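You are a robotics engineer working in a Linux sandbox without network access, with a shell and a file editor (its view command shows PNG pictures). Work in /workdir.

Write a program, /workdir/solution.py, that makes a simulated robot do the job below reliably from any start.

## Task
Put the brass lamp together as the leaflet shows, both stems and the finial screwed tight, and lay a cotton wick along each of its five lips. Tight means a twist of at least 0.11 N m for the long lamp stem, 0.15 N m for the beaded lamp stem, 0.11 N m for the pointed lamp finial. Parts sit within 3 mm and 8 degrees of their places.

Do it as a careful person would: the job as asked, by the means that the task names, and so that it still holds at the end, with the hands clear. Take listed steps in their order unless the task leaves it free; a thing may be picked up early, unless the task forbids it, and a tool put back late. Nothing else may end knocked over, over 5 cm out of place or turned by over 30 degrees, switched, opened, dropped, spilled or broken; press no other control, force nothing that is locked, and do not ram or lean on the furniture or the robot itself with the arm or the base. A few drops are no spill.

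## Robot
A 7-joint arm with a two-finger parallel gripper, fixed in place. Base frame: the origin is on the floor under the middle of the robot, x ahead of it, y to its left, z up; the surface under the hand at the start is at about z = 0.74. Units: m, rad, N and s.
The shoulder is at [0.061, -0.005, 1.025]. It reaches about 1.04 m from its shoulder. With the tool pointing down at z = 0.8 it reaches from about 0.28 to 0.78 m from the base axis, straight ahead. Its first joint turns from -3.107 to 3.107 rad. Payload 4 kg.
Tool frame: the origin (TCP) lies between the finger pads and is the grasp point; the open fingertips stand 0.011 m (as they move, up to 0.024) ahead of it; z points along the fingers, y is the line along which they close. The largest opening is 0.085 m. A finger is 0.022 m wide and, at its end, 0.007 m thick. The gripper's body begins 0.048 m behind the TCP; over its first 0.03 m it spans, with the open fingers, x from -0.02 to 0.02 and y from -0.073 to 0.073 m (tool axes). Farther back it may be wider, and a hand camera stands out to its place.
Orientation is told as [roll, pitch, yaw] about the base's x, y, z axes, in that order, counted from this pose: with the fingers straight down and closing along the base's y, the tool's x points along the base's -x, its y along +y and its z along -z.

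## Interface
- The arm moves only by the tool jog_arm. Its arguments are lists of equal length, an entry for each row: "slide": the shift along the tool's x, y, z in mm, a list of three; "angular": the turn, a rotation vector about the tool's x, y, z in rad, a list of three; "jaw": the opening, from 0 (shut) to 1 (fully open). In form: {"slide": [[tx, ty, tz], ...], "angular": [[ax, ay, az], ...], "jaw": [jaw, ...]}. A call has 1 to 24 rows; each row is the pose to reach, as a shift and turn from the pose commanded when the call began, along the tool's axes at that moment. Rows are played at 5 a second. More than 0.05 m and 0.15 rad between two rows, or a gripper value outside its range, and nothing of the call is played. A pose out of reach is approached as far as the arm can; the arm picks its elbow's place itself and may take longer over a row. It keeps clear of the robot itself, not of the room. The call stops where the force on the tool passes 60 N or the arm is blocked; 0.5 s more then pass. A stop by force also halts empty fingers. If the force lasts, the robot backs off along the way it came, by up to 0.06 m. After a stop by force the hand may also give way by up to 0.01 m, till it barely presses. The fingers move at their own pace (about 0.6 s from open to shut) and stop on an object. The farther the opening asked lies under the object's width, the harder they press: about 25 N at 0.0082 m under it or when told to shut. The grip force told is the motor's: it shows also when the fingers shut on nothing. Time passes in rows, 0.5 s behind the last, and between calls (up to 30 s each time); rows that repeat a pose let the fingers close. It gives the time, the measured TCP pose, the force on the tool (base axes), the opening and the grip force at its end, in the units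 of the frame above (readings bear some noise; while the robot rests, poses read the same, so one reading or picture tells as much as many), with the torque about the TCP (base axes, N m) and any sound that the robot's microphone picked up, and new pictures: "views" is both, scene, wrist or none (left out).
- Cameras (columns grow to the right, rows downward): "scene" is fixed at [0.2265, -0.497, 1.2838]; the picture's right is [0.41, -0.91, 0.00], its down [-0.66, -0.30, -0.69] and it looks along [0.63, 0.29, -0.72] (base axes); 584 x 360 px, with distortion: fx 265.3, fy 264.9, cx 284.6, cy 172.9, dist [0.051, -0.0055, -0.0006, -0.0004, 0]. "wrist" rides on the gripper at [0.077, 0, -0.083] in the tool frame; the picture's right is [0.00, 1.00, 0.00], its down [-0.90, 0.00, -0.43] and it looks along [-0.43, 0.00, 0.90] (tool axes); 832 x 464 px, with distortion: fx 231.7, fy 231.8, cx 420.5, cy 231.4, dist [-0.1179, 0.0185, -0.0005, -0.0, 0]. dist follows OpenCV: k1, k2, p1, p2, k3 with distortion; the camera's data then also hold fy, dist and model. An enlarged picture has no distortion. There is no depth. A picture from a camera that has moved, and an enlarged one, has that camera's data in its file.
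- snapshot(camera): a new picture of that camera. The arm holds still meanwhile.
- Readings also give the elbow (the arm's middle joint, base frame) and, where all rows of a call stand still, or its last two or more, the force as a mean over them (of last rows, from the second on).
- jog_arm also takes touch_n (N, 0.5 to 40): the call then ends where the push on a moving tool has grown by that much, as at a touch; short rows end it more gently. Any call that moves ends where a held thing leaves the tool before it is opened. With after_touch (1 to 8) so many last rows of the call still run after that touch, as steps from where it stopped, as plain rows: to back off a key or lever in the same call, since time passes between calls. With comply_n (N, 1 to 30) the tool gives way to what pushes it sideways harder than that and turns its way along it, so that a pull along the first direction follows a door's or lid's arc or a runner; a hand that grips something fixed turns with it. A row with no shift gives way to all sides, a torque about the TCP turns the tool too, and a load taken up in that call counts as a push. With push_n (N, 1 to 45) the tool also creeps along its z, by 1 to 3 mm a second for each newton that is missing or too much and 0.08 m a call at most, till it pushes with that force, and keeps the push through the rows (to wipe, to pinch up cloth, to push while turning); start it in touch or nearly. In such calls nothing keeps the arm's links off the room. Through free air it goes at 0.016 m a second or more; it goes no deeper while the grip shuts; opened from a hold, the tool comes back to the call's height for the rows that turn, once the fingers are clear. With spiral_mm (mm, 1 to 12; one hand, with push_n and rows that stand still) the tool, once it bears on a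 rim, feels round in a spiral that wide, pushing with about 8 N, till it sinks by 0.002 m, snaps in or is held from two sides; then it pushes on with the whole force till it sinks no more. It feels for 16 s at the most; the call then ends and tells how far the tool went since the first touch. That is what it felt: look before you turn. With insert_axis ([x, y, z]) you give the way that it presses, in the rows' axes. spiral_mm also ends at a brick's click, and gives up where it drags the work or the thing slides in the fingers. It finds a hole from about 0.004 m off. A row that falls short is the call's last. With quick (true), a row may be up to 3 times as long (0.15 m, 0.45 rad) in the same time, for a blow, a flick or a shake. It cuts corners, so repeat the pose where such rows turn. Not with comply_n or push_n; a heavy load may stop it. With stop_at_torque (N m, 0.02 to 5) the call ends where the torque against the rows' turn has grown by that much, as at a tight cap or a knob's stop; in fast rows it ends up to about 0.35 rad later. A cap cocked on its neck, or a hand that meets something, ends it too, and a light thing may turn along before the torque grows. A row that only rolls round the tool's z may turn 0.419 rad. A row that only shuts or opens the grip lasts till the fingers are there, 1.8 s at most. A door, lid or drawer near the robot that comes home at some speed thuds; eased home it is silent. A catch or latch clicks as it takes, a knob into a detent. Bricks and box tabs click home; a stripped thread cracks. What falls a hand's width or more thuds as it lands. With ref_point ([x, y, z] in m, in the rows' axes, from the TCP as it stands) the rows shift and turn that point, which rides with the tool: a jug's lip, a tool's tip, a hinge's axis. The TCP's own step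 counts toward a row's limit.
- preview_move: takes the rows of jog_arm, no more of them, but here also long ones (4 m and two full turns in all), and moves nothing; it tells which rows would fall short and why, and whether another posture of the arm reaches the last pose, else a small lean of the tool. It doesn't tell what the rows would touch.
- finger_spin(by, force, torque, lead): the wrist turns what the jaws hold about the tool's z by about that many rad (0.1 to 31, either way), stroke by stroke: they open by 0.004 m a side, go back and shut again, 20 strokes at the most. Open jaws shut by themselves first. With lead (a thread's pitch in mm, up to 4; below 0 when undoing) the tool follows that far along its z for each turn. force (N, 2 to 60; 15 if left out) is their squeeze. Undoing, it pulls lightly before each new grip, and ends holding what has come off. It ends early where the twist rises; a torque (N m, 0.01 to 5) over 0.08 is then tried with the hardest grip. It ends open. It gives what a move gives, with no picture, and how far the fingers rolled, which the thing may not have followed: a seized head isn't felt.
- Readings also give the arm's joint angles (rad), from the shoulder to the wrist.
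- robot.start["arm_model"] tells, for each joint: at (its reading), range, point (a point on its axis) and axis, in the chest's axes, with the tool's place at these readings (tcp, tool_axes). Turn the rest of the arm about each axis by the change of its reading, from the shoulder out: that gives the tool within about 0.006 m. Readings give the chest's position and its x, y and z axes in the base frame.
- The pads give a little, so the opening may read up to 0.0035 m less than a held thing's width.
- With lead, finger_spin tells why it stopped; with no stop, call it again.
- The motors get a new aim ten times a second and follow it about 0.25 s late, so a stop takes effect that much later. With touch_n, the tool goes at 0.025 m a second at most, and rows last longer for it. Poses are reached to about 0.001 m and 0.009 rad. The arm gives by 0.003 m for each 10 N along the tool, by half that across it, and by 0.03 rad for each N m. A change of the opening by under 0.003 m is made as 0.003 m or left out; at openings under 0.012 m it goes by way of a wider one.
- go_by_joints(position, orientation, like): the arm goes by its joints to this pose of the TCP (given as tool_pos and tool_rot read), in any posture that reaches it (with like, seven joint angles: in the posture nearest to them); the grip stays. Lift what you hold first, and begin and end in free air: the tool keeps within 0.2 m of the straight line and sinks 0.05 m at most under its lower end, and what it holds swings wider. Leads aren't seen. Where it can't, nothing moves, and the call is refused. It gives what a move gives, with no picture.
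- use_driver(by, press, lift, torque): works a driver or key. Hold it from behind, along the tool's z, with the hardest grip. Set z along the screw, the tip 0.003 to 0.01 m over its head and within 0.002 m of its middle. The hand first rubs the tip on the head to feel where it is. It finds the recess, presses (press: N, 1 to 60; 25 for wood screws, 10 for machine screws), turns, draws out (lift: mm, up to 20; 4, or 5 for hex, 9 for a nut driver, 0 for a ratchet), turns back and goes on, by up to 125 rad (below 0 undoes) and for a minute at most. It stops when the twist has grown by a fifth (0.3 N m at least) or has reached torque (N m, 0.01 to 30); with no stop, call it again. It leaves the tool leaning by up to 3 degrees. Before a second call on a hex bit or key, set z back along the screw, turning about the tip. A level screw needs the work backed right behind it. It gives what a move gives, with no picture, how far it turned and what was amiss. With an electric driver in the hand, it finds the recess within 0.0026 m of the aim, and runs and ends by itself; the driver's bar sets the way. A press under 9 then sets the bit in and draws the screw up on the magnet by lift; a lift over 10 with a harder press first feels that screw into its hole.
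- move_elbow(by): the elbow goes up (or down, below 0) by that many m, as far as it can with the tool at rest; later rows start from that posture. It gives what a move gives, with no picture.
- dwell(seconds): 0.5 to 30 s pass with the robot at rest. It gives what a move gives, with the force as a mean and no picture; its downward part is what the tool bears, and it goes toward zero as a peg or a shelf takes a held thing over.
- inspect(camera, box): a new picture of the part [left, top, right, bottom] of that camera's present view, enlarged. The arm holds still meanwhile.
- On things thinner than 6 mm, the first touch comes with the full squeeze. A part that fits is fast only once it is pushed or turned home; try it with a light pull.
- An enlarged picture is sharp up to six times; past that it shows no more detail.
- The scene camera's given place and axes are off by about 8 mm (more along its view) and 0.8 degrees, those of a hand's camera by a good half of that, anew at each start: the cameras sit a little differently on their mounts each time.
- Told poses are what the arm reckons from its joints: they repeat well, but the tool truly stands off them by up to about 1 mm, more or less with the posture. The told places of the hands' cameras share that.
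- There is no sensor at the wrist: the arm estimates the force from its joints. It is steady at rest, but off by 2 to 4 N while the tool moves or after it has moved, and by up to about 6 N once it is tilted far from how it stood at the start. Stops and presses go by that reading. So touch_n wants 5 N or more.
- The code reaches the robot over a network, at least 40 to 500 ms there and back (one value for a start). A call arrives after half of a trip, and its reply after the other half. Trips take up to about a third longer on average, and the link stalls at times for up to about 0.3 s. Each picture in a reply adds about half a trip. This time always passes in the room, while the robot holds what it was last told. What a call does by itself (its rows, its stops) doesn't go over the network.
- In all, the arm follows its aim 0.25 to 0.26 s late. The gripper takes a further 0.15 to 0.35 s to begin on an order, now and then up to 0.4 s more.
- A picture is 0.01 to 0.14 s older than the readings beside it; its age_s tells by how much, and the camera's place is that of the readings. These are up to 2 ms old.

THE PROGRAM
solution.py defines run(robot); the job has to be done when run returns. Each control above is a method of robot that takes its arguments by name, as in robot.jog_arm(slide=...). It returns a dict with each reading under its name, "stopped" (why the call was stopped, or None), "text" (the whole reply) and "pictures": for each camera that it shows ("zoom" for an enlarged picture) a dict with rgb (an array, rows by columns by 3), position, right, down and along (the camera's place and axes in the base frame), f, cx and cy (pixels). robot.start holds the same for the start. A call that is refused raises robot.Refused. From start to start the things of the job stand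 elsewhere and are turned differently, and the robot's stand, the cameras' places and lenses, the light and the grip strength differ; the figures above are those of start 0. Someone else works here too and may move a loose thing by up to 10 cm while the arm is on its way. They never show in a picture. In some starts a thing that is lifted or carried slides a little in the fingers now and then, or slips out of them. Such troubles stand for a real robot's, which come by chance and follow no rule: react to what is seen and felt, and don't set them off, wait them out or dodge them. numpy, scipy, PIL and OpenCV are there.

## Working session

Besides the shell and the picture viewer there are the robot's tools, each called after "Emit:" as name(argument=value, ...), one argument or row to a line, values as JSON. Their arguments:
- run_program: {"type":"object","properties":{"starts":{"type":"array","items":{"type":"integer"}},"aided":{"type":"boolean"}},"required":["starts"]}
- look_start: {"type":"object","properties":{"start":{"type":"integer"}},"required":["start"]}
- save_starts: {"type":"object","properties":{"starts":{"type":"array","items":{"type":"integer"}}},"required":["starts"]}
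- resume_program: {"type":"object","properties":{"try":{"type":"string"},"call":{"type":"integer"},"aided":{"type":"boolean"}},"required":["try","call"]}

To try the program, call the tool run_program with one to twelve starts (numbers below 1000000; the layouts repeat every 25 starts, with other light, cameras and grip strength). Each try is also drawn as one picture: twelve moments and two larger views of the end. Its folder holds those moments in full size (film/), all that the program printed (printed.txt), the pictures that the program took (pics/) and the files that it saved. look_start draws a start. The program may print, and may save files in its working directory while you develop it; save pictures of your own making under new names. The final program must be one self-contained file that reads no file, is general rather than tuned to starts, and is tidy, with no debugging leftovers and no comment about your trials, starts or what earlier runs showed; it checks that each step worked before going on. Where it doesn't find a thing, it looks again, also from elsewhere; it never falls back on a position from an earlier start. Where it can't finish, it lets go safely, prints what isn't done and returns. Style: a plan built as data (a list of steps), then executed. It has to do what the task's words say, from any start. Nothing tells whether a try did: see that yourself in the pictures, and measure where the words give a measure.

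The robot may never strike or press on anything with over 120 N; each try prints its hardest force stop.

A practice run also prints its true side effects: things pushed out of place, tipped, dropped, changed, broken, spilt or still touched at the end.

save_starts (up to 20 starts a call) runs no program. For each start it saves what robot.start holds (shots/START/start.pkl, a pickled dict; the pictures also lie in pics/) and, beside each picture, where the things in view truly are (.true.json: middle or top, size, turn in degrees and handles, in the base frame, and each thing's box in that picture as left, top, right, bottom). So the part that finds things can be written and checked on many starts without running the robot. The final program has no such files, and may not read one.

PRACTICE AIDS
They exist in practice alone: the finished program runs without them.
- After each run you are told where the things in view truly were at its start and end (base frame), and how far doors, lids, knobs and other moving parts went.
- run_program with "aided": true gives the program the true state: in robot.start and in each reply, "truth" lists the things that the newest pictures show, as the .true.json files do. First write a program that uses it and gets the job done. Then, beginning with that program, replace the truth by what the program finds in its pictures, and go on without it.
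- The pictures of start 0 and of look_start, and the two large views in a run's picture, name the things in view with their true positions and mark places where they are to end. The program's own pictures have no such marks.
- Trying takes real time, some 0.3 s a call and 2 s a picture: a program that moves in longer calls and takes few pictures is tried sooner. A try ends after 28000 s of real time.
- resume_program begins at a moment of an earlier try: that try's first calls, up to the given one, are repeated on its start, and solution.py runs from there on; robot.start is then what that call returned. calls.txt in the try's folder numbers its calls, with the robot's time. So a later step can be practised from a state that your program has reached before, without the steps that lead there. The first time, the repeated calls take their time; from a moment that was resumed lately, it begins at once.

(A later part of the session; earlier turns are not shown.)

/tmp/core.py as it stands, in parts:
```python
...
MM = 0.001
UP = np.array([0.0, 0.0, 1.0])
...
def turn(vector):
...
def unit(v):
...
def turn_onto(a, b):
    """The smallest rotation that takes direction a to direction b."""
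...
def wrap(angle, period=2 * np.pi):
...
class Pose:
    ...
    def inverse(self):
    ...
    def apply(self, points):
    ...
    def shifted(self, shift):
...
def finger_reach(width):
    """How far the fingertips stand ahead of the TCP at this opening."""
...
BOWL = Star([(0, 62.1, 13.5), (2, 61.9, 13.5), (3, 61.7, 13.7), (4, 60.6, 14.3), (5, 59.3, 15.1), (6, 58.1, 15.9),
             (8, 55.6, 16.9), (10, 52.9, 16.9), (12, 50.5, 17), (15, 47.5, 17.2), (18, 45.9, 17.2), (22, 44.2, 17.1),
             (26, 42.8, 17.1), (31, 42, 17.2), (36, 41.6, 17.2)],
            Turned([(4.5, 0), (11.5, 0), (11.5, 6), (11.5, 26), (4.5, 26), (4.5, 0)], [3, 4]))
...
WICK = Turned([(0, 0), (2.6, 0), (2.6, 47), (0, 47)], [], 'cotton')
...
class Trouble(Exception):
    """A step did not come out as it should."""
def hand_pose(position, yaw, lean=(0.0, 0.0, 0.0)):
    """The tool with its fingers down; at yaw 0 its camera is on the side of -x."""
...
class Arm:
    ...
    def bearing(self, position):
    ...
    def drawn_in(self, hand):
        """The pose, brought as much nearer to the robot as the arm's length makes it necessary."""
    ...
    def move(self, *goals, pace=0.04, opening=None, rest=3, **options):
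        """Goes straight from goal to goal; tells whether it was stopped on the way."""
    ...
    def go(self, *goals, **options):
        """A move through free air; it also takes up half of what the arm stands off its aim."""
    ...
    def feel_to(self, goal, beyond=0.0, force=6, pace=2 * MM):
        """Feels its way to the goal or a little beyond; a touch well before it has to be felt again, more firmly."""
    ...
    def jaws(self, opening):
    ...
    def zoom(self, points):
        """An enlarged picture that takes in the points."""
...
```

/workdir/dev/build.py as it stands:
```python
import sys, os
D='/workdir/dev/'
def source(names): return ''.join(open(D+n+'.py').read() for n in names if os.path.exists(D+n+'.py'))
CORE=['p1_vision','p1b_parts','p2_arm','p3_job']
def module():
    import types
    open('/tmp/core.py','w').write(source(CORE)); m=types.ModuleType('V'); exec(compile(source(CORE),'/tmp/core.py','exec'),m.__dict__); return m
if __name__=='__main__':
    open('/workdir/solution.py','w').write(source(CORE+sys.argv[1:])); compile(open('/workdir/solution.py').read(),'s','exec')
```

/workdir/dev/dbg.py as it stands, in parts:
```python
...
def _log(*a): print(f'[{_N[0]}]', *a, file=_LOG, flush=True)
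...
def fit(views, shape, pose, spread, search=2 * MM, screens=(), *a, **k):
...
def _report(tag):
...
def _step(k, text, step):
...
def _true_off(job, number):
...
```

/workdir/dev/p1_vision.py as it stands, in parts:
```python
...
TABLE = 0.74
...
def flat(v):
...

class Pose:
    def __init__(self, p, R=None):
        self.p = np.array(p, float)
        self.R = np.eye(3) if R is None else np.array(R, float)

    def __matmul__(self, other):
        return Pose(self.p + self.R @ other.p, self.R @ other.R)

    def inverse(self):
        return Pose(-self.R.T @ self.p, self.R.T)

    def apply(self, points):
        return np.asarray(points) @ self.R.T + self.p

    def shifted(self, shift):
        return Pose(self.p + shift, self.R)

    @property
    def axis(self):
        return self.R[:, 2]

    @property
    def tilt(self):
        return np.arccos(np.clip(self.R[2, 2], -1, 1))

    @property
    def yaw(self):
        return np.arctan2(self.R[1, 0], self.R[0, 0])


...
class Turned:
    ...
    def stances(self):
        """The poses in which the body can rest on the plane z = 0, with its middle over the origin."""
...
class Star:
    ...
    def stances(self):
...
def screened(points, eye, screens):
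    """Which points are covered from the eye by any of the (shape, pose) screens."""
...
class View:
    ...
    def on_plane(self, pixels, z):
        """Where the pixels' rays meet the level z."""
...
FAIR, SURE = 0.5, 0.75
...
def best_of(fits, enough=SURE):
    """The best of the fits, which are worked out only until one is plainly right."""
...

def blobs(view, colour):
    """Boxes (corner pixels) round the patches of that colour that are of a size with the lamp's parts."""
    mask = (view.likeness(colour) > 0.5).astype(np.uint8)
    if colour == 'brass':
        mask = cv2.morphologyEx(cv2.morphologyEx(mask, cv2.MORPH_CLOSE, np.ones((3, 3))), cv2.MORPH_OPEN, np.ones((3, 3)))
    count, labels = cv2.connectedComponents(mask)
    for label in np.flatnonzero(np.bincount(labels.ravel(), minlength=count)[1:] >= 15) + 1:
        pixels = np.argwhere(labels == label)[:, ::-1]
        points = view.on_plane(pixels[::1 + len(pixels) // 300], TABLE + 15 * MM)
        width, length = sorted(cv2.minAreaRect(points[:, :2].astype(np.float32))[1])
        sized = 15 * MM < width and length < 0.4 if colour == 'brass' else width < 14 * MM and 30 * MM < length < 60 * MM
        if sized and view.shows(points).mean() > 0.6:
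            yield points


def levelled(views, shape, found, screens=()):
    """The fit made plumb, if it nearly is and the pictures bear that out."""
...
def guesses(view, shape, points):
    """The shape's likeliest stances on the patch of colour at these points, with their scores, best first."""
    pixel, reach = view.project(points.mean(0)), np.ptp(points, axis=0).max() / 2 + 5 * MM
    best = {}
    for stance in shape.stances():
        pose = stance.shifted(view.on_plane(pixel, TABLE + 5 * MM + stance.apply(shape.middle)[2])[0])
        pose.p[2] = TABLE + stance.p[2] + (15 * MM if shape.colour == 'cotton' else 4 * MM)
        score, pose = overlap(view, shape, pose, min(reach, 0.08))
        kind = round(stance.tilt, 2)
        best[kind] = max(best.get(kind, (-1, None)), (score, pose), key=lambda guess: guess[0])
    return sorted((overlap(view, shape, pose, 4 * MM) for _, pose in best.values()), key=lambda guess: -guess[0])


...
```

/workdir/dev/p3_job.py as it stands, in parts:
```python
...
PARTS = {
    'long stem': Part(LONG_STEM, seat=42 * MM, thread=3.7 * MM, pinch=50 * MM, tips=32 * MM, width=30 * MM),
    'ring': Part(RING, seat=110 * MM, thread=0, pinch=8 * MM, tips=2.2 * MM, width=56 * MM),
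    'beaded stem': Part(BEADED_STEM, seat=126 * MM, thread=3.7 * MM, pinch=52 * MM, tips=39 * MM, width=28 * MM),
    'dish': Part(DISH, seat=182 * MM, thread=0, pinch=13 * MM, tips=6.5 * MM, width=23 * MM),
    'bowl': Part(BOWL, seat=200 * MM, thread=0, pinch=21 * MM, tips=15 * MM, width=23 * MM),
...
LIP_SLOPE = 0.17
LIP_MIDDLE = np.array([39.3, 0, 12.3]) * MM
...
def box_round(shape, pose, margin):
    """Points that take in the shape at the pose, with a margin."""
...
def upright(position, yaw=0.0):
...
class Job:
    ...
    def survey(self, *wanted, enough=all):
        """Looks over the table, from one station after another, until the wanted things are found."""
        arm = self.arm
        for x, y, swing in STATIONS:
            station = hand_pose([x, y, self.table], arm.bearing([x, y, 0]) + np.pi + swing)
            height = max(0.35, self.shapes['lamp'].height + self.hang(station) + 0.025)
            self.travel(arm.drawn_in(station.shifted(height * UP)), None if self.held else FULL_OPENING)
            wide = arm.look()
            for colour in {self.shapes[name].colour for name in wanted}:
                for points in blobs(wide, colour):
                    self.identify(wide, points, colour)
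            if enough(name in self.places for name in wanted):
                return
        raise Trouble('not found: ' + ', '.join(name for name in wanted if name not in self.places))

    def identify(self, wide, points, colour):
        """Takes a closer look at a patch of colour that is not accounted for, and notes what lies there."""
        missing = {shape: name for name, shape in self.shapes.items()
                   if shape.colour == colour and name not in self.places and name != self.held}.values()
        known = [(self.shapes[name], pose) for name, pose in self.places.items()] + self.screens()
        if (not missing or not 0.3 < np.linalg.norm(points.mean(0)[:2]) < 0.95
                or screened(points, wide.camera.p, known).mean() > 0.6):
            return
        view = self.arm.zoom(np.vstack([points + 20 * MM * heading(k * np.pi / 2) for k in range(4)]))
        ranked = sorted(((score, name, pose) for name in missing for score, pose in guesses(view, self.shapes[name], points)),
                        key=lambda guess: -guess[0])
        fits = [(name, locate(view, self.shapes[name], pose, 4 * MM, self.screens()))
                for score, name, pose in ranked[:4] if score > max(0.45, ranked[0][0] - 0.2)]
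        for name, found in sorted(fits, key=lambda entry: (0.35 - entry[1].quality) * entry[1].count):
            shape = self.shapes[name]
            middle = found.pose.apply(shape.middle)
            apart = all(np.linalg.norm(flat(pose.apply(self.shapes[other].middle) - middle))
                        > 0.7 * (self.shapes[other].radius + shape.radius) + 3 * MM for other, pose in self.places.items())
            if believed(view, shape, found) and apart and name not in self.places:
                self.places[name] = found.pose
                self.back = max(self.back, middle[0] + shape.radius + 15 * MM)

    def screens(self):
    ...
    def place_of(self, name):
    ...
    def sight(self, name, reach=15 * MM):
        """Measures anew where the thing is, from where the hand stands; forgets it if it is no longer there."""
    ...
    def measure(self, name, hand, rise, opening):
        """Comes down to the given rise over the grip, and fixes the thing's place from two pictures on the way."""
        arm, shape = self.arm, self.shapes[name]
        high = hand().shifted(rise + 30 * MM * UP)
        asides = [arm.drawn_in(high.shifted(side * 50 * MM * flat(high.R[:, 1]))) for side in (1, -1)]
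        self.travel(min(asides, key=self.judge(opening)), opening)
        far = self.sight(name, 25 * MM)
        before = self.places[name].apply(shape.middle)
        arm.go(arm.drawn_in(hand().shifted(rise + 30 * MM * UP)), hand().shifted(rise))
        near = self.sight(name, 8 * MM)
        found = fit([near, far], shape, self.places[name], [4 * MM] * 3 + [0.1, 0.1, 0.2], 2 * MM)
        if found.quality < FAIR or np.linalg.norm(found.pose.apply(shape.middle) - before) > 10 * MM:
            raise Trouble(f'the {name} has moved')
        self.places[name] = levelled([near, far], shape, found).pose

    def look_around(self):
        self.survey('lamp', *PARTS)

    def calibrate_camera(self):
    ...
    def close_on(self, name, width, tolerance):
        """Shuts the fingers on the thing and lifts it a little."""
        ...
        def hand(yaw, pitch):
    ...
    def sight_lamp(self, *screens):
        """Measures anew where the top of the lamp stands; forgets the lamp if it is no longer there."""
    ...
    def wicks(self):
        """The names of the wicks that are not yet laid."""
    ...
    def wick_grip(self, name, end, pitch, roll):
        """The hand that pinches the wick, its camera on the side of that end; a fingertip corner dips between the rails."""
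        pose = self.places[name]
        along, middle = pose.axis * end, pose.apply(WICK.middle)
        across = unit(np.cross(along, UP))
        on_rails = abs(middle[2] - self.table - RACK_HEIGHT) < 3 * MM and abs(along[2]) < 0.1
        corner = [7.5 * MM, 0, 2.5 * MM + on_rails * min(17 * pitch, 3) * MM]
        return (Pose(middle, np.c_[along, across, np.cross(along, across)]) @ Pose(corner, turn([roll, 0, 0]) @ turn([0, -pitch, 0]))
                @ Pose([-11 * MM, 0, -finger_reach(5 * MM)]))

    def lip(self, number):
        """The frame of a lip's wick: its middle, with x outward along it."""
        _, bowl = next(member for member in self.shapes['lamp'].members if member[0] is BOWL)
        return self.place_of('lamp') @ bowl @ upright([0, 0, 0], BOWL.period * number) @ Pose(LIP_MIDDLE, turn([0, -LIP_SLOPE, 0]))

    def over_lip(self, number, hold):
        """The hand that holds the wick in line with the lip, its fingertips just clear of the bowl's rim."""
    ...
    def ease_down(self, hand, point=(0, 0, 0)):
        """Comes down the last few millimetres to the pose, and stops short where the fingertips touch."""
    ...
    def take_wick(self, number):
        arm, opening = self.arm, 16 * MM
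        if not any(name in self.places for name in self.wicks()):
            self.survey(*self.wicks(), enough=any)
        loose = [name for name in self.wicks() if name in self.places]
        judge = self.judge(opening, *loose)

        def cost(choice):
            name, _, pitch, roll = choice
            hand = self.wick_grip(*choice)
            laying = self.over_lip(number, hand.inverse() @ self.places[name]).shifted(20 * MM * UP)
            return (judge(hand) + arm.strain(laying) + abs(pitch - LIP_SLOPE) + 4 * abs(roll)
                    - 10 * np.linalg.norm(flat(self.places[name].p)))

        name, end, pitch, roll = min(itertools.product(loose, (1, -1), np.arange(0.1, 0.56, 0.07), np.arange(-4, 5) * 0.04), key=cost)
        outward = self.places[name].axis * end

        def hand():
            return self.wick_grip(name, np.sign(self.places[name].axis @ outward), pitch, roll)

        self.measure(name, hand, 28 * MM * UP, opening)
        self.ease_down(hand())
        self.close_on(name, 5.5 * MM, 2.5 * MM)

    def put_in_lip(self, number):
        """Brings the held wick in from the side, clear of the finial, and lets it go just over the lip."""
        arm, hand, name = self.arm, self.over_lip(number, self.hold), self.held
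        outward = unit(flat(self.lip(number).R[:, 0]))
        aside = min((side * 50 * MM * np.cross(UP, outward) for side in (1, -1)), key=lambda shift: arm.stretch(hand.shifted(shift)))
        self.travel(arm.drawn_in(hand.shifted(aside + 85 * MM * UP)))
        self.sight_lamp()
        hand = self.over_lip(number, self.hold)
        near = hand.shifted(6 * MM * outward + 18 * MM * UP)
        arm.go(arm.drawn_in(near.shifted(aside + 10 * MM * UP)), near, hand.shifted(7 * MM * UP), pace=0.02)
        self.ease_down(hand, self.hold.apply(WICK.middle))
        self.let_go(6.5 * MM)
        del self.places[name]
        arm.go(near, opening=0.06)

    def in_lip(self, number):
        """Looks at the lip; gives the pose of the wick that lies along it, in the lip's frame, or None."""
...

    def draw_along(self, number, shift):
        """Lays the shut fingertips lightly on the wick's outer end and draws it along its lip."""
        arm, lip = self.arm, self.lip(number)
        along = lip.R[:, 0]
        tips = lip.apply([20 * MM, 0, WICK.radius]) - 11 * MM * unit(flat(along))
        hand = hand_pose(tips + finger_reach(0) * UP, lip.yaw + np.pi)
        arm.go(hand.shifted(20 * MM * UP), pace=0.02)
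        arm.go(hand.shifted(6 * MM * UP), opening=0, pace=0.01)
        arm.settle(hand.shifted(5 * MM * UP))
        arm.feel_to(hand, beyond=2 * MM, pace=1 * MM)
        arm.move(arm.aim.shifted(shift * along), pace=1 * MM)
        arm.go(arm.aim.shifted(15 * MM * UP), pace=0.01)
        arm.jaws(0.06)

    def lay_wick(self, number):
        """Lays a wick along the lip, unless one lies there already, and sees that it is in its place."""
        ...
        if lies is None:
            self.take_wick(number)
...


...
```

```bash
cd /workdir; grep -E "CREEP|\] wick [0-9]|TROUBLE|SLID" runs/028_start8/dbg.txt | sed -E "s/ +/ /g" | cut -c1-130
```

```text
[223] wick 2 NONE true [ 110.06 237. -213.39]
[259] wick 2 [ 0.38 -0.37 -0.23] [57.29 -0.56 0.73] true [ 0.22 -1.05 0.27]
[279] wick 3 [ 0.42 1.07 -0.27] [57.29 -0.37 1.01] true [-0.25 1.35 0.35]
[283] CREEP t 881.3
[286] wick 2 [ 0.18 -0.25 -0.22] [57.29 -0.58 0.65] true [ 0.46 -1.07 0.23]
[289] wick 3 [ 0.5 1.18 -0.26] [57.29 -0.17 0.95] true [-0.06 1.57 0.32]
[293] CREEP t 1021.5
[296] wick 2 [ 0.17 -0.24 -0.22] [57.29 -0.55 0.69] true [ 0.35 -1.1 0.25]
[299] wick 3 [ 0.42 1.13 -0.26] [57.29 -0.2 0.96] true [-0.26 1.59 0.35]
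[303] CREEP t 1162.2
[306] wick 2 [ 0.18 -0.29 -0.22] [57.29 -0.54 0.7 ] true [ 0.38 -0.98 0.24]
[309] wick 3 [ 0.54 1.23 -0.25] [57.29 -0.18 0.91] true [-0.04 1.53 0.31]
[313] CREEP t 1303.5
[316] wick 2 [ 0.14 -0.3 -0.22] [57.29 -0.57 0.73] true [ 0.61 -1.15 0.2 ]
[319] wick 3 [ 0.53 1.04 -0.36] [57.29 -0.21 0.96] true [-0.33 1.49 0.36]
[323] CREEP t 1444.2
[326] wick 2 [ 0.14 -0.33 -0.23] [57.29 -0.5 0.74] true [ 0.22 -1.2 0.27]
[329] wick 3 [ 0.45 1.07 -0.26] [57.29 -0.28 0.95] true [0.04 1.65 0.3 ]
[354] wick 1 [-0.01 -0.3 -0.24] [57.29 0.29 0.86] true [-0.07 -1.16 0.32]
[375] wick 4 [ 0.58 -2.21 -0.24] [57.29 0.59 0.82] true [ 1.14 -1.58 0.11]
[399] wick 0 [-0.09 0.63 -0.1 ] [57.28 -1.25 0.67] true [0.5 0.43 0.22]
[402] wick 0 [ 0.15 0.57 -0.14] [57.29 -0.66 1.04] true [0.62 0.4 0.2 ]
[405] wick 1 [ 0.24 -0.25 -0.21] [57.3 0.39 0.52] true [-0.08 -1.01 0.32]
[410] wick 2 [-0.01 -0.29 -0.12] [57.29 -0.59 0.68] true [-0.75 -0.49 0.43]
[413] wick 3 [ 0.59 1.12 -0.26] [57.29 -0.25 0.97] true [-0.3 1.57 0.36]
[416] wick 4 [ 0.53 -2.25 -0.25] [57.29 0.52 0.87] true [ 1.04 -1.38 0.13]
```

```bash
cd /workdir; grep -E "STOP" runs/027_start8/dbg.txt | sed -E "s/ +/ /g" | cut -c1-190 | grep -v "as much as"; grep -E "INHAND|jaws|settle" runs/028_start8/dbg.txt | cut -c1-120; grep -h "measure WICK" runs/028_start8/dbg.txt | cut -c1-140
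```

```text
[588] jog_arm STOP stopped in row 1: the force on the tool passed its limit at 60 N (the {'t': 1505.9, 'tool_pos': [0.664, -0.1179, 0.9801], 'wrist_force': [0.5, -2.5, 0.3], 'width': 0.0} 
[608] jog_arm STOP stopped in row 3: the held thing left the tool; the commanded pose is {'t': 1548.3, 'tool_pos': [0.6021, -0.0165, 0.9843], 'wrist_force': [0.2, -1.0, -0.1], 'width': 0.0} 
[244]    jaws 0.0 -> 5.6 [ 700.2 -352.7  780.2]
[245]    INHAND cotton wick [ 3.78  0.84 19.95] tilt 6 by [0. 0. 0.] z 809 dt 0.0
[254]    jaws 12.1 -> 12.1 [618.8 -74.8 981. ]
[268]    jaws 0.0 -> 5.6 [ 654.7 -352.5  781.3]
[269]    INHAND cotton wick [ 3.12  0.06 20.98] tilt 2 by [0. 0. 0.] z 811 dt 0.0
[274]    jaws 12.1 -> 12.1 [658.1 -90.4 980.5]
[338]    jaws 0.0 -> 5.6 [ 608.4 -354.6  780.6]
[339]    INHAND cotton wick [ 1.85 -0.89 20.37] tilt 4 by [0. 0. 0.] z 810 dt 0.0
[349]    jaws 12.1 -> 12.1 [623.7 -32.  981.7]
[363]    jaws 0.0 -> 5.6 [ 742.7 -352.6  780.9]
[364]    INHAND cotton wick [ 3.37  0.74 20.72] tilt 2 by [0. 0. 0.] z 811 dt 0.0
[370]    jaws 12.1 -> 12.1 [686.1 -60.4 981.4]
[385]    jaws 0.0 -> 5.6 [ 562.4 -354.4  780.8]
[386]    INHAND cotton wick [ 2.18 -0.51 20.73] tilt 3 by [0. 0. 0.] z 811 dt 0.0
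[394]    jaws 12.1 -> 12.1 [664.3 -23.2 981.5]
[238] measure WICK q0.86 n146 x1 [ 700.18 -377.48  759.44] tilt 91.2 wick [-0.64 -0.99 -1.06] 0
[263] measure WICK q0.90 n146 x1 [ 654.43 -376.78  760.18] tilt 89.6 wick [-0.52 -0.28  0.36] 0
[333] measure WICK q0.91 n146 x1 [ 608.33 -376.97  760.41] tilt 90.1 wick [-0.63 -0.47  0.36] 0
[358] measure WICK q0.88 n146 x1 [ 746.1  -376.95  760.23] tilt 90.8 wick [-0.78 -0.45 -0.09] 0
[380] measure WICK q0.88 n146 x1 [ 562.27 -377.25  760.83] tilt 90.1 wick [-0.71 -0.75  0.79] 0
```

```bash
cd /workdir; python3 - <<'E'
s=open('/workdir/dev/p3_job.py').read()
s=s.replace('''        return (Pose(middle, np.c_[along, across, np.cross(along, across)]) @ Pose(corner, turn([roll, 0, 0]) @ turn([0, -pitch, 0]))
                @ Pose([-11 * MM, 0, -finger_reach(5 * MM)]))''','''        frame = Pose(middle, np.c_[along, across, np.cross(along, across)] @ turn([roll, 0, 0]))
        return frame @ Pose(corner, turn([0, -pitch, 0])) @ Pose([-11 * MM, 0, -finger_reach(5 * MM)])''')
s=s.replace('''        _, bowl = next(member for member in self.shapes['lamp'].members if member[0] is BOWL)
        return self.place_of('lamp') @ bowl @ upright([0, 0, 0], BOWL.period * number) @ Pose(LIP_MIDDLE, turn([0, -LIP_SLOPE, 0]))''',
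'''        bowl = self.place_of('lamp') @ next(pose for shape, pose in self.shapes['lamp'].members if shape is BOWL)
        farthest = self.arm.bearing(bowl.p) + wrap(bowl.yaw - self.arm.bearing(bowl.p), BOWL.period)
        return upright(bowl.p, farthest + BOWL.period * number) @ Pose(LIP_MIDDLE, turn([0, -LIP_SLOPE, 0]))''')
s=s.replace('''"""The frame of a lip's wick: its middle, with x outward along it."""''','''"""The frame of a lip's wick: its middle, with x outward along it. Lip 0 points away from the robot."""''')
s=s.replace('''        self.close_on(name, 5.5 * MM, 2.5 * MM)
''','''        self.close_on(name, 5.5 * MM, 2.5 * MM)
        centred = turn_onto(UP, unit(self.hold.axis * [1, 0, 1]))
        self.hold = Pose(self.hold.apply(WICK.middle) * [1, 0, 1] - centred @ WICK.middle, centred)
''')
s=s.replace('''        arm.go(arm.drawn_in(near.shifted(aside + 10 * MM * UP)), near, hand.shifted(7 * MM * UP), pace=0.02)
        self.ease_down(hand, self.hold.apply(WICK.middle))''','''        arm.go(arm.drawn_in(near.shifted(aside + 10 * MM * UP)), near, hand.shifted(7 * MM * UP), pace=0.02)
        self.sight_lamp()
        self.check_wick_hold()
        self.ease_down(self.over_lip(number, self.hold), self.hold.apply(WICK.middle))''')
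a=s.index('    def draw_along'); b=s.index('    def lay_wick')
s=s[:a]+s[b:]
s=s.replace('''    def put_in_lip''','''    def check_wick_hold(self):
        arm, pose = self.arm, self.arm.hand @ self.hold
        view = arm.zoom(box_round(WICK, pose, 10 * MM))
        found = fit([view], WICK, pose, [4 * MM, 0.5 * MM, 1 * MM, 0.0, 0.05, 0.02], 3 * MM, axes=arm.hand.R)
        return arm.hand.inverse() @ found.pose

    def put_in_lip''')
open('/workdir/dev/p3_job.py','w').write(s)
d=open('/workdir/dev/dbg.py').read()
d+='''if hasattr(Job, 'check_wick_hold'):
    _cw0 = Job.check_wick_hold
    def _cw(self):
        _FITS.clear(); b = self.hold.apply(WICK.middle) * 1000; r = _cw0(self); _report('wickhold'); r = r or self.hold
        _log('   wickhold', b, r.apply(WICK.middle) * 1000, r.axis * 57.3)
    Job.check_wick_hold = _cw
'''
open('/workdir/dev/dbg.py','w').write(d)
E
python3 dev/build.py dbg resume
```

```text
(no output)
```

Emit:
resume_program(
  try="024_start8",
  call=220,
  aided=true,
)

```text
start 8: the program ran to its end; ended at 1075 s after 161 calls; force stops 0; side effects: none; picture: runs/029_start8/film.png
truly, at the start (base frame, m): lamp foot middle [0.65, -0.056, 0.765], turned -97.0 degrees; lamp ring middle [0.588, 0.238, 0.752], turned 93.0 degrees; round drip dish middle [0.54, -0.25, 0.757], turned 32.0 degrees; star oil bowl middle [0.715, -0.225, 0.761], turned -90.0 degrees; cotton wick middle [0.609, -0.353, 0.76], turned -90.0 degrees; long lamp stem middle [0.713, 0.134, 0.79], turned 93.0 degrees; beaded lamp stem middle [0.708, 0.244, 0.798], turned 93.0 degrees; pointed lamp finial middle [0.593, 0.128, 0.777], turned 93.0 degrees
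truly, at the end (base frame, m): lamp foot middle [0.65, -0.056, 0.765], turned -97.0 degrees; lamp ring middle [0.651, -0.056, 0.858], turned 42.0 degrees; round drip dish middle [0.65, -0.056, 0.931], turned 67.0 degrees; star oil bowl middle [0.653, -0.052, 0.953], turned -24.0 degrees; cotton wick middle [0.66, -0.093, 0.952], turned -79.0 degrees; cotton wick middle [0.665, -0.02, 0.952], turned 66.0 degrees; cotton wick middle [0.614, -0.077, 0.953], turned 29.0 degrees; cotton wick middle [0.621, -0.031, 0.952], turned -42.0 degrees; cotton wick middle [0.69, -0.062, 0.952], turned 173.0 degrees; long lamp stem middle [0.65, -0.056, 0.828], turned 133.0 degrees; beaded lamp stem middle [0.65, -0.056, 0.92], turned 43.0 degrees; pointed lamp finial middle [0.65, -0.056, 0.999], turned -139.0 degrees; lamp leaflet middle [0.915, -0.05, 0.873], turned -90.0 degrees; wick board middle [0.656, -0.275, 0.749], turned -90.0 degrees; lamp stem tray middle [0.65, 0.186, 0.746], turned -87.0 degrees
2 troubles; lay a wick along lip 2: the wick 3 has moved
```

```bash
cd /workdir; grep -E "wickhold|\] wick [0-9]|TROUBLE|SLID|sight_lamp" runs/029_start8/dbg.txt | sed -E "s/ +/ /g" | cut -c1-130; python3 dev/mont.py /tmp/a.png 3 0.55 runs/029_start8/d*wickhold.jpg $(ls runs/029_start8/d*sight_lamp.jpg | sed -n 3p)
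```

```text
[223] sight_lamp LAMP7 q0.78 n704 x1 [650.36 -56.86 739.35] tilt 0.0 foot [ 0.38 -0.86 -0.65] 0
[224] wick 2 NONE true [-237.57 246.81 -153.72]
[250] sight_lamp LAMP7 q0.73 n610 x1 [650.43 -56.42 739.41] tilt 0.0 foot [ 0.42 -0.43 -0.59] 0
[252] sight_lamp LAMP7 q0.70 n474 x1 [650.03 -57.09 739.41] tilt 0.0 foot [ 0.04 -1.1 -0.59] 0
[253] wickhold WICK q0.57 n54 x1 [637.56 -46.29 963.33] tilt 79.7 wick [-0.48 -0.67 -0.47] 13
[253] wickhold [ 2.74 0. 20.26] [ 2.62 -0.16 20.36] [ 56.34 0.3 -10.42]
[261] sight_lamp LAMP7 q0.76 n699 x1 [650.27 -56.77 739.5 ] tilt 0.0 foot [ 0.28 -0.78 -0.5 ] 0
[262] wick 2 [-0.23 1.82 -0.19] [57.29 -0.48 1.12] true [-0.06 0.59 0.32]
[266] TROUBLE measure the wick 3 has moved
[266] TROUBLE lay a wick along lip 2 the wick 3 has moved
[271] TROUBLE measure the wick 3 has moved
[271] TROUBLE lay a wick along lip 2 the wick 3 has moved
[289] sight_lamp LAMP7 q0.68 n597 x21 [650.49 -56.5 739.55] tilt 0.0 foot [ 0.49 -0.51 -0.45] 0
[291] sight_lamp LAMP7 q0.68 n502 x21 [650.78 -56.41 739.38] tilt 0.0 foot [ 0.78 -0.41 -0.62] 0
[292] wickhold WICK q0.41 n69 x1 [634.54 -66.11 952.56] tilt 80.5 wick [ 1.47 0.31 -13.56] 15
[292] wickhold [ 5.91 0. 32.31] [ 7.89 0. 32.25] [56.5 0.19 -9.56]
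[303] sight_lamp LAMP7 q0.65 n692 x21 [650.6 -55.95 739.64] tilt 0.1 foot [ 0.62 0.04 -0.36] 0
[304] wick 3 [ 4.07 -0.23 -0.73] [57.29 -1.15 0.17] true [ 4.19 -0.71 0.6 ]
[316] sight_lamp LAMP7 q0.77 n594 x1 [650.1 -57.13 739.5 ] tilt 0.0 foot [ 0.1 -1.12 -0.5 ] 0
[318] sight_lamp LAMP7 q0.81 n484 x1 [649.8 -56.65 739.37] tilt 0.1 foot [-0.19 -0.67 -0.63] 0
[319] wickhold WICK q0.70 n54 x1 [674.96 -0.99 972.56] tilt 100.6 wick [-0.62 -0.01 0.24] 12
[319] wickhold [ 2.53 0. 20.04] [ 2.36 -0.1 20.17] [-56.34 -0.53 10.42]
[326] sight_lamp LAMP7 q0.72 n697 x1 [650.2 -56.63 739.48] tilt 0.0 foot [ 0.21 -0.64 -0.52] 0
[327] wick 1 [-0.26 0.72 -0.12] [57.29 -0.09 0.82] true [0.31 1.46 0.25]
[338] sight_lamp LAMP7 q0.67 n586 x21 [650.49 -56.03 739.54] tilt 0.0 foot [ 0.5 -0.04 -0.46] 0
[340] sight_lamp LAMP7 q0.73 n473 x1 [650.2 -56.07 739.42] tilt 0.0 foot [ 0.21 -0.06 -0.58] 0
[341] wickhold WICK q0.60 n52 x1 [ 663.26 -116.85 971.6 ] tilt 101.5 wick [-0.09 -1.23 -0.08] 15
[341] wickhold [ 2.6 0. 20.71] [ 2.42 -0.1 20.89] [-56.19 -0.92 11.18]
[352] sight_lamp LAMP7 q0.62 n697 x21 [650.09 -55.63 739.49] tilt 0.1 foot [ 0.12 0.37 -0.51] 0
[353] wick 4 [-0.6 0.86 -0.07] [57.29 -0.39 1.02] true [-0.65 1.6 0.42]
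[367] sight_lamp LAMP7 q0.68 n529 x1 [650.01 -56.21 739.45] tilt 0.0 foot [ 0.02 -0.2 -0.55] 0
[369] sight_lamp LAMP7 q0.78 n442 x1 [649.84 -56.22 739.41] tilt 0.0 foot [-0.16 -0.23 -0.59] 0
[370] wickhold WICK q0.59 n56 x1 [666.51 -57.85 961.44] tilt 81.1 wick [-0.42 -0.44 -0.91] 14
[370] wickhold [ 3.42 0. 22.72] [ 3.46 -0.15 22.7 ] [57.08 0.17 -5.03]
[380] sight_lamp LAMP7 q0.67 n526 x21 [650.01 -56.27 739.37] tilt 0.0 foot [ 0.01 -0.25 -0.63] 0
[381] wick 0 [ 0.23 -2.02 -0.16] [57.29 -0.78 0.81] true [ 1.18 -1.67 0.1 ]
```

View /tmp/a.png

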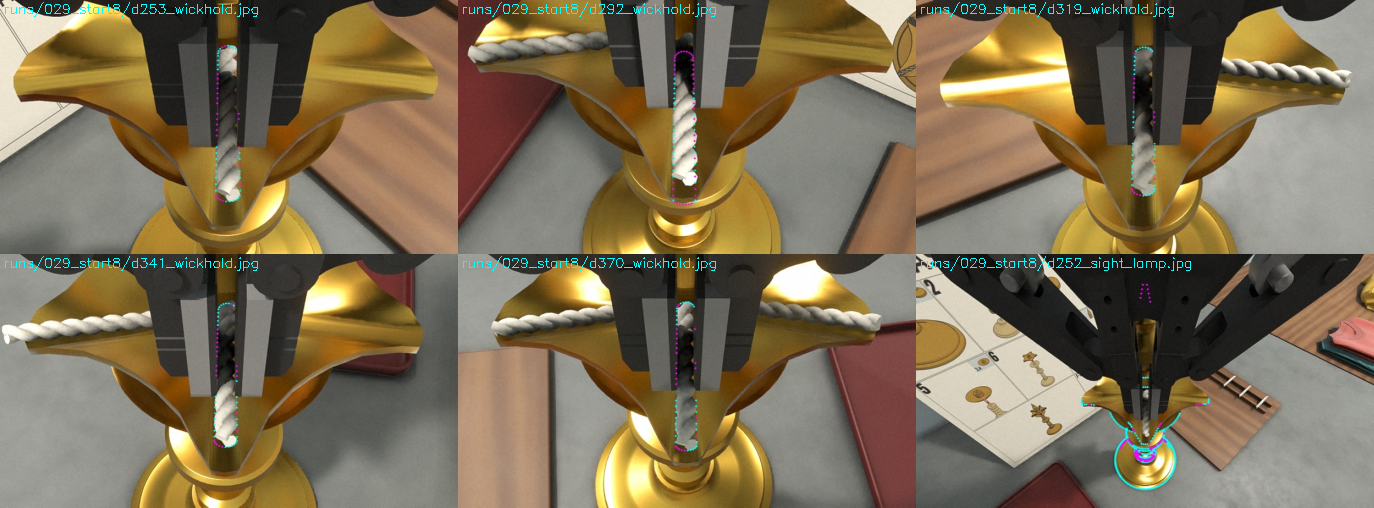

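```bash
cd /workdir; sed -n '/lip 2 t/,/\[28[0-9]\]/p' runs/029_start8/dbg.txt | sed -E "s/ +/ /g" | cut -c1-150 | head -30; grep -E "jaws 1[12]|settle|STOP" runs/029_start8/dbg.txt | cut -c1-170; grep -E "identify" runs/029_start8/dbg.txt | cut -c1-140; python3 dev/mont.py /tmp/a.png 3 0.55 $(ls runs/029_start8/d2[67]*sight.jpg) $(ls runs/029_start8/d2[34]*identify.jpg | head -3)
```

```text
[262] ===== 9 lay a wick along lip 2 t 830.5 cpu 3
[264] sight WICK q0.83 n73 x1 [ 652.02 -382.95 753.11] tilt 92.4 wick [-4.2 -6.47 -7.86] 0
[266] sight WICK q0.79 n73 x1 [ 654.92 -381.36 754.91] tilt 93.4 wick [-1.05 -4.9 -6.49] 0
[266] TROUBLE measure the wick 3 has moved
[266] measure WICK q0.83 n146 x1 [ 654.52 -377.53 759.78] tilt 87.9 wick [-1.34 -1.05 0.64] 0
[266] TROUBLE lay a wick along lip 2 the wick 3 has moved
[267] ===== 9 lay a wick along lip 2 t 842.5 cpu 3
[269] sight WICK q0.82 n73 x1 [ 651.89 -383.19 752.97] tilt 92.4 wick [-4.36 -6.71 -8.01] 0
[271] sight WICK q0.79 n73 x1 [ 654.86 -381.47 754.91] tilt 93.5 wick [-1.05 -5.01 -6.54] 0
[271] TROUBLE measure the wick 3 has moved
[271] measure WICK q0.82 n146 x1 [ 654.47 -377.88 759.38] tilt 87.8 wick [-1.36 -1.4 0.27] 0
[271] TROUBLE lay a wick along lip 2 the wick 3 has moved
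[272] ===== 9 lay a wick along lip 2 t 851.8 cpu 4
[274] sight WICK q0.81 n73 x1 [ 651.58 -383.34 752.79] tilt 92.3 wick [-4.65 -6.86 -8.16] 0
[276] sight WICK q0.80 n73 x1 [ 654.88 -381.77 754.96] tilt 93.8 wick [-1. -5.32 -6.58] 0
[276] measure WICK q0.56 n146 x1 [ 655.35 -384.86 750.84] tilt 95.3 wick [ -0.71 -8.46 -11.34] 0
[281] settle 5 [ 1.18 -0.43 2.68] [-0.06 -0.27 -0.43]
[245] settle 5 [-0.48 -0.01  0.7 ] [ 0.28  0.18 -0.03]
[257]    jaws 12.1 -> 12.1 [622.3 -33.4 981.1]
[281] settle 5 [ 1.18 -0.43  2.68] [-0.06 -0.27 -0.43]
[282] jog_arm STOP stopped in row 6: the force on the tool changed by as much as was aske {'t': 868.3, 'tool_pos': [0.6558, -0.3588, 0.7813], 'wrist_force': [-0.1, 0.4, 2
[297] settle 5 [ 0.61 -0.49  0.32] [-0.11  0.16 -0.27]
[299]    jaws 12.1 -> 12.1 [621.8 -72.9 980.9]
[322]    jaws 12.1 -> 12.1 [665.1 -23.6 981.5]
[348]    jaws 12.1 -> 12.1 [658.4 -92.1 981.6]
[376]    jaws 12.1 -> 12.1 [683.9 -59.7 980.7]
[230] identify WICK q0.71 n73 x4 [ 746.57 -381.29  758.67] tilt 92.1 wick [-0.27 -4.81 -2.18] 0
[232] identify WICK q0.74 n73 x4 [ 699.69 -377.86  762.17] tilt 91.1 wick [-1.2  -1.37  1.73] 0
[233] identify WICK q0.74 n73 x4 [ 653.56 -384.51  754.61] tilt 92.2 wick [-1.36 -8.03 -6.29] 0
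[234] identify WICK q0.74 n73 x4 [ 607.59 -377.86  761.72] tilt 90.3 wick [-1.35 -1.36  1.61] 0
[235] identify WICK q0.81 n73 x1 [ 560.39 -381.12  757.53] tilt 90.3 wick [-2.4  -4.62 -2.59] 0
```

View /tmp/a.png

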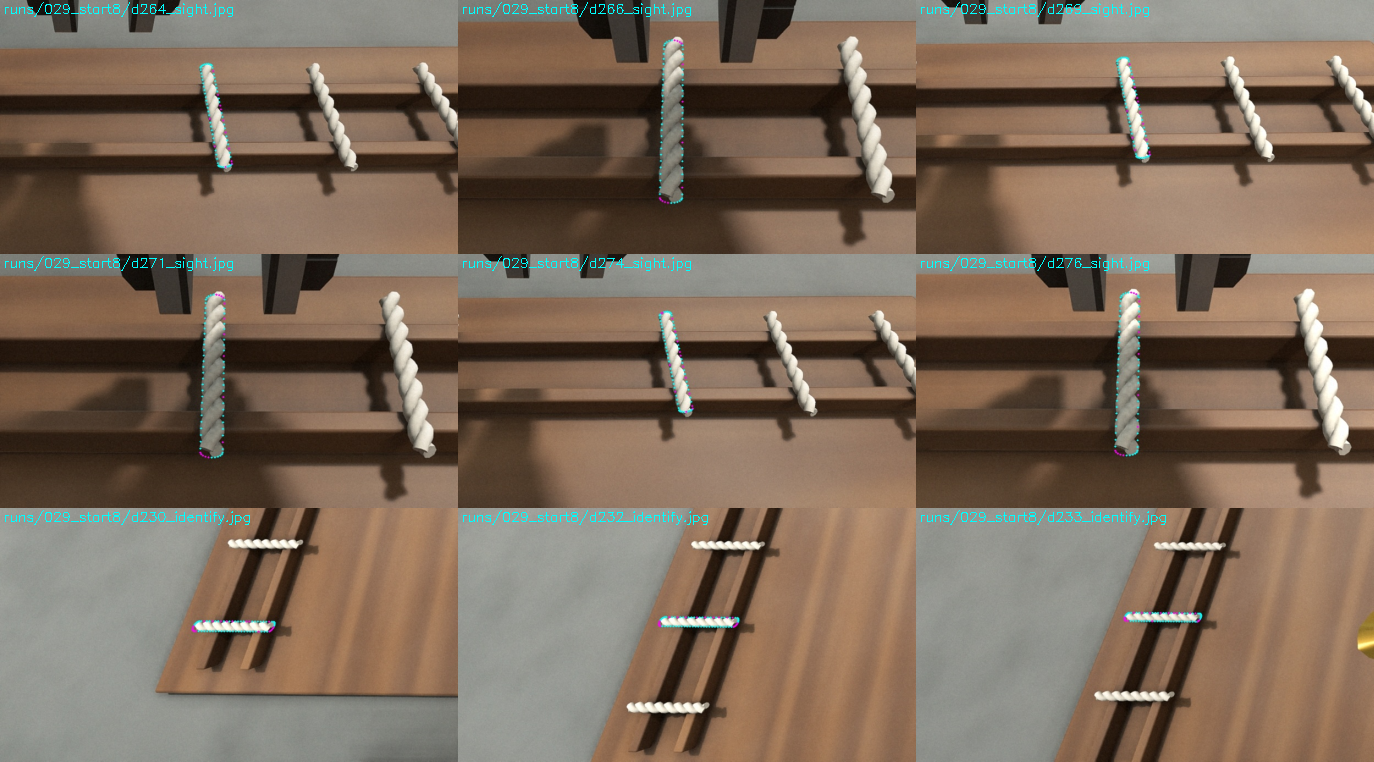

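```bash
cd /workdir; python3 - <<'E'
s=open('/workdir/dev/p3_job.py').read()
old=s[s.index("        far = self.sight(name, 25 * MM)"):s.index("    def look_around")]
new='''        far = self.sight(name, 25 * MM)
        first = self.places[name].apply(shape.middle)
        arm.go(arm.drawn_in(hand().shifted(rise + 30 * MM * UP)), hand().shifted(rise))
        near = self.sight(name, 10 * MM)
        pose, second = self.places[name], self.places[name].apply(shape.middle)
        starts = pose.shifted(crossing(near.camera.p, second, far.camera.p, first) - second), pose
        found = best_of(fit([near, far], shape, start, [4 * MM] * 3 + [0.1, 0.1, 0.2], 2 * MM) for start in starts)
        if found.quality < FAIR or np.linalg.norm(found.pose.apply(shape.middle) - first) > 20 * MM:
            raise Trouble(f'the {name} has moved')
        self.places[name] = levelled([near, far], shape, found).pose

'''
s=s.replace(old,new)
open('/workdir/dev/p3_job.py','w').write(s)
v=open('/workdir/dev/p1_vision.py').read()
v=v.replace('''class Pose:
''','''def crossing(eye, point, other_eye, other_point):
    """Where the ray from the eye through the point comes nearest to the other ray."""
    shares = np.linalg.lstsq(np.c_[point - eye, other_eye - other_point], other_eye - eye, rcond=None)[0]
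    return eye + shares[0] * (point - eye)


class Pose:
''',1)
open('/workdir/dev/p1_vision.py','w').write(v)
E
cat > dev/lateral.py <<'E'
_OFFS = {2: -2.0, 3: 2.0, 1: -2.0, 4: -1.0, 0: 1.5}
_over0 = Job.over_lip
def _over(self, number, hold): return _over0(self, number, hold).shifted(self.lip(number).R[:, 1] * _OFFS[number] * MM)
Job.over_lip = _over
_lg0 = Job.let_go
def _lg(self, gap):
    n = min(range(5), key=lambda n: np.linalg.norm(self.lip(n).p - self.arm.hand.p)); rel = lambda: self.lip(n).inverse().apply((self.arm.hand @ self.hold).apply(WICK.middle)) * 1000
    self.robot.inspect(camera='wrist', box=[300, 100, 540, 300])
    _log('RELEASE', n, rel(), 'true', _true_off(self, n), 'roll %.2f' % (57.3 * self.arm.hand.R[2, 1])); self.arm.jaws(12 * MM); self.robot.inspect(camera='wrist', box=[300, 100, 540, 300]); _log('RELEASED', n, rel(), 'true', _true_off(self, n)); _lg0(self, 0)
Job.let_go = _lg
E
python3 dev/build.py dbg resume lateral
```

```text
(no output)
```

Emit:
resume_program(
  try="024_start8",
  call=220,
  aided=true,
)

```text
start 8: the program ran to its end; ended at 1059 s after 159 calls; force stops 0; side effects: none; picture: runs/030_start8/film.png
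truly, at the start (base frame, m): lamp foot middle [0.65, -0.056, 0.765], turned -97.0 degrees; lamp ring middle [0.588, 0.238, 0.752], turned 93.0 degrees; round drip dish middle [0.54, -0.25, 0.757], turned 32.0 degrees; star oil bowl middle [0.715, -0.225, 0.761], turned -90.0 degrees; cotton wick middle [0.609, -0.353, 0.76], turned -90.0 degrees; long lamp stem middle [0.713, 0.134, 0.79], turned 93.0 degrees; beaded lamp stem middle [0.708, 0.244, 0.798], turned 93.0 degrees; pointed lamp finial middle [0.593, 0.128, 0.777], turned 93.0 degrees
truly, at the end (base frame, m): lamp foot middle [0.65, -0.056, 0.765], turned -97.0 degrees; lamp ring middle [0.651, -0.056, 0.858], turned 42.0 degrees; round drip dish middle [0.65, -0.056, 0.931], turned 67.0 degrees; star oil bowl middle [0.653, -0.052, 0.953], turned -24.0 degrees; cotton wick middle [0.658, -0.093, 0.952], turned -78.0 degrees; cotton wick middle [0.668, -0.022, 0.952], turned 65.0 degrees; cotton wick middle [0.619, -0.074, 0.952], turned 28.0 degrees; cotton wick middle [0.624, -0.029, 0.952], turned -42.0 degrees; cotton wick middle [0.689, -0.059, 0.952], turned 174.0 degrees; long lamp stem middle [0.65, -0.056, 0.828], turned 132.0 degrees; beaded lamp stem middle [0.65, -0.056, 0.92], turned 42.0 degrees; pointed lamp finial middle [0.65, -0.056, 0.999], turned -139.0 degrees; lamp leaflet middle [0.915, -0.05, 0.873], turned -90.0 degrees; wick board middle [0.655, -0.275, 0.749], turned -90.0 degrees; lamp stem tray middle [0.65, 0.186, 0.746], turned -87.0 degrees
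0 troubles;
```

```bash
cd /workdir; grep -E "RELEASE|\] wick [0-9]|TROUBLE|SLID|measure" runs/030_start8/dbg.txt | sed -E "s/ +/ /g" | cut -c1-130
```

```text
[224] wick 2 NONE true [-237.54 246.82 -153.73]
[239] measure WICK q0.85 n146 x1 [ 700.09 -376.32 760.71] tilt 89.8 wick [-0.76 0.18 0.77] 0
[258] RELEASE 2 [ 2.31 -1.73 10.26] true [ 1.44 -2.62 10.21] roll -0.11
[260] RELEASED 2 [ 2.19 -1.96 10.17] true [-0.25 -2.62 0.35]
[266] wick 2 [-0.15 -1.32 -0.24] [57.29 -0.12 0.85] true [-0.08 -2.04 0.32]
[270] measure WICK q0.84 n146 x1 [ 653.95 -376.98 760.03] tilt 87.3 wick [-0.83 -0.51 1.15] 0
[280] SLID cotton wick [ 2.16 -0.32 21.7 ] tilt 7 by [-1.53 -1.24 0.99] z 1068 dt 14.1
[288] RELEASE 3 [1.69 1.5 9.99] true [0.86 1.37 8.28] roll 0.29
[290] RELEASED 3 [1.67 1.5 9.9 ] true [-1.48 -0.36 0.56]
[296] wick 3 [-0.05 -0.08 -0.11] [57.29 -1.16 0.5 ] true [-1.52 0.01 0.57]
[300] measure WICK q0.89 n146 x1 [ 608.37 -377.23 760.67] tilt 89.9 wick [-0.61 -0.73 0.7 ] 0
[318] RELEASE 1 [ 1.88 -2.08 9.55] true [ 2.19 -1.87 9.06] roll 0.00
[320] RELEASED 1 [ 2.01 -2.17 9.84] true [ 0.66 -1.87 0.19]
[326] wick 1 [ 0.18 -1.41 -0.14] [57.29 0.33 1.15] true [ 0.75 -1.52 0.18]
[331] measure WICK q0.91 n146 x1 [ 562.3 -376.97 760.75] tilt 90.1 wick [-0.66 -0.47 0.7 ] 0
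[343] RELEASE 4 [ 1.62 -1.07 9.35] true [ 1.13 -0.19 9.24] roll 0.11
[345] RELEASED 4 [ 1.81 -1. 9.73] true [-0.19 0.79 0.34]
[351] wick 4 [-1.22 -0.12 0.03] [57.29 0.66 1.03] true [-1.4 -0.1 0.55]
[356] measure WICK q0.86 n146 x1 [ 746.22 -377.14 760.03] tilt 89.7 wick [-0.77 -0.64 0.14] 0
[371] RELEASE 0 [0.75 1.13 8.23] true [1.26 2.03 8.21] roll 0.17
[373] RELEASED 0 [0.96 1.14 8.61] true [-0.1 2.03 0.32]
[379] wick 0 [-0.37 0.74 -0.11] [57.3 0.45 0.41] true [-0.12 1.46 0.33]
```

```bash
cd /workdir; python3 - <<'E'
s=open('/workdir/dev/p3_job.py').read()
def rep(a,b):
    global s
    assert a in s, a
    s=s.replace(a,b)
rep('''                for points in blobs(wide, colour):
                    self.identify(wide, points, colour)
''','''                for points in self.patches(wide, colour):
                    self.identify(wide, points, colour)
''')
rep('''    def identify(self''','''    def patches(self, wide, colour):
        """The patches of that colour on the table; a stray wick may also lie in the bowl."""
        yield from blobs(wide, colour, self.table + 15 * MM)
        if colour == 'cotton':
            bowl = self.place_of('lamp').apply((PARTS['bowl'].seat + 15 * MM) * UP)
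            yield from (points for points in blobs(wide, colour, bowl[2]) if np.linalg.norm(points.mean(0) - bowl) < BOWL.radius)

    def identify(self''')
rep('''        known = [(self.shapes[name], pose) for name, pose in self.places.items()] + self.screens()
        if (not missing or not 0.3 < np.linalg.norm(points.mean(0)[:2]) < 0.95
                or screened(points, wide.camera.p, known).mean() > 0.6):''','''        known = [(self.shapes[name], pose) for name, pose in self.places.items() if self.shapes[name].colour == colour]
        if (not missing or not 0.3 < np.linalg.norm(points.mean(0)[:2]) < 0.95
                or screened(points, wide.camera.p, known + self.screens()).mean() > 0.6):''')
rep('''            apart = all(np.linalg.norm(flat(pose.apply(self.shapes[other].middle) - middle))
                        > 0.7 * (self.shapes[other].radius + shape.radius) + 3 * MM for other, pose in self.places.items())''',
'''            apart = all(np.linalg.norm((pose.apply(other.middle) - middle) * [1, 1, 0.15])
                        > 0.7 * (other.radius + shape.radius) + 3 * MM for other, pose in known)''')
rep('''        arm, pose = self.arm, self.arm.hand @ self.hold
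        view = arm.zoom(box_round(WICK, pose, 10 * MM))
        found = fit([view], WICK, pose, [4 * MM, 0.5 * MM, 1 * MM, 0.0, 0.05, 0.02], 3 * MM, axes=arm.hand.R)
        return arm.hand.inverse() @ found.pose
''','''        """Measures, against the bowl, how far along the held wick sits in the fingers."""
        arm, pose = self.arm, self.arm.hand @ self.hold
        view = arm.zoom(box_round(WICK, pose, 10 * MM))
        found = fit([view], WICK, pose, [4 * MM, 0.5 * MM, 1 * MM, 0.0, 0.05, 0.02], 3 * MM, axes=arm.hand.R)
        return arm.hand.inverse() @ found.pose
''')
rep('''        self.measure(name, hand, 28 * MM * UP, opening)
        self.ease_down(hand())''','''        self.measure(name, hand, 28 * MM * UP, opening)
        arm.feel_to(hand().shifted(7 * MM * UP), pace=5 * MM)
        self.ease_down(hand())''')
rep('''    def lay_wick(self''','''    def shift_wick(self, number, lies):
        """Pinches the outer end of a wick that lies amiss in its lip, and draws it to its place."""
        arm, lip = self.arm, self.lip(number)
        along = lip.R @ lies.axis
        end = (lip @ lies).apply(40 * MM * UP)
        tips = flat(end + 11 * MM * along) + (self.table + PARTS['bowl'].seat + 16.5 * MM) * UP
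        hand = hand_pose(tips + finger_reach(5 * MM) * UP, np.arctan2(along[1], along[0]) + np.pi)
        arm.go(hand.shifted(30 * MM * UP), pace=0.02)
        arm.go(hand.shifted(10 * MM * UP), opening=12 * MM, pace=0.01)
        self.ease_down(hand)
        arm.jaws(0)
        placed = lip @ Pose(-WICK.height / 2 * np.array([1, 0, 0]), turn_onto(lies.axis, np.array([1.0, 0, 0])) @ lies.R)
        goal = placed @ (lip @ lies).inverse() @ arm.hand
        for pose in (arm.hand.shifted(0.5 * MM * UP), hand_pose(flat(goal.p) + (arm.hand.p[2] + 0.7 * MM) * UP, lip.yaw + np.pi)):
            arm.move(pose, pace=2 * MM)
        arm.jaws(12 * MM)
        arm.go(hand.shifted(20 * MM * UP), pace=0.01)
        arm.jaws(0.06)

    def lay_wick(self''')
open('/workdir/dev/p3_job.py','w').write(s)
s=open('/workdir/dev/p1_vision.py').read()
rep('''def blobs(view, colour):
    """Boxes (corner pixels) round the patches of that colour that are of a size with the lamp's parts."""''','''def blobs(view, colour, level):
    """Points at that level for each patch of the colour that is of a size with the lamp's parts."""''')
rep("len(pixels) // 300], TABLE + 15 * MM)","len(pixels) // 300], level)")
rep('''    best = {}
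    for stance in shape.stances():
        pose = stance.shifted(view.on_plane(pixel, TABLE + 5 * MM + stance.apply(shape.middle)[2])[0])
        pose.p[2] = TABLE + stance.p[2] + (15 * MM if shape.colour == 'cotton' else 4 * MM)''','''    ground, best = points[0, 2] - (3 * MM if shape.colour == 'cotton' else 11 * MM), {}
    for stance in shape.stances():
        pose = stance.shifted(flat(view.on_plane(pixel, ground + stance.apply(shape.middle)[2])[0]) + ground * UP)''')
open('/workdir/dev/p1_vision.py','w').write(s)
d=open('/workdir/dev/dbg.py').read()
d=d.replace("_FITS.clear(); b = self.hold.apply(WICK.middle) * 1000; r = _cw0(self); _report('wickhold')","_FITS.clear(); h0 = self.hold; b = self.hold.apply(WICK.middle) * 1000; r = _cw0(self); v = _FITS[0][1]; _pickle.dump(dict(rgb=v.rgb, cam=(v.camera.p, v.camera.R), focal=v.focal, centre=v.centre, hand=(v.hand.p, v.hand.R), width=v.width, grey=self.arm.grey, distance=v.distance, hold=(h0.p, h0.R)), open(f'hold{_N[0]}.pkl', 'wb')); _report('wickhold')")
open('/workdir/dev/dbg.py','w').write(d)
E
cat > dev/mislay.py <<'E'
_OFFS = {2: (6.0, 0, 0), 3: (-4.0, 0, 0), 1: (3.0, 3.0, 0.15), 4: (-3.0, -2.0, -0.15), 0: (-3.0, 0, 0)}
_over0 = Job.over_lip
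def _over(self, number, hold):
    a, b, c = _OFFS[number]; h = _over0(self, number, hold).shifted(flat(self.lip(number).R @ [a, b, 0]) * MM)
    return Pose(h.p, turn(c * UP) @ h.R)
Job.over_lip = _over
def _mis(job, number):
    job.take_wick(number); job.put_in_lip(number); lies = job.in_lip(number)
    for k in range(2):
        if lies is None: break
        _log('SHIFT'); job.shift_wick(number, lies); lies = job.in_lip(number)
    name = next(name for name in job.wicks() if name not in job.places); job.laid[name] = number
PLAN = [(t, _step(8 + k, t, _mis), a) for k, (t, s, a) in enumerate(PLAN)] + [('all', lambda job: [job.in_lip(n) for n in range(5)], ())]
ATTEMPTS = 3
E
python3 dev/build.py dbg resume mislay
```

```text
(no output)
```

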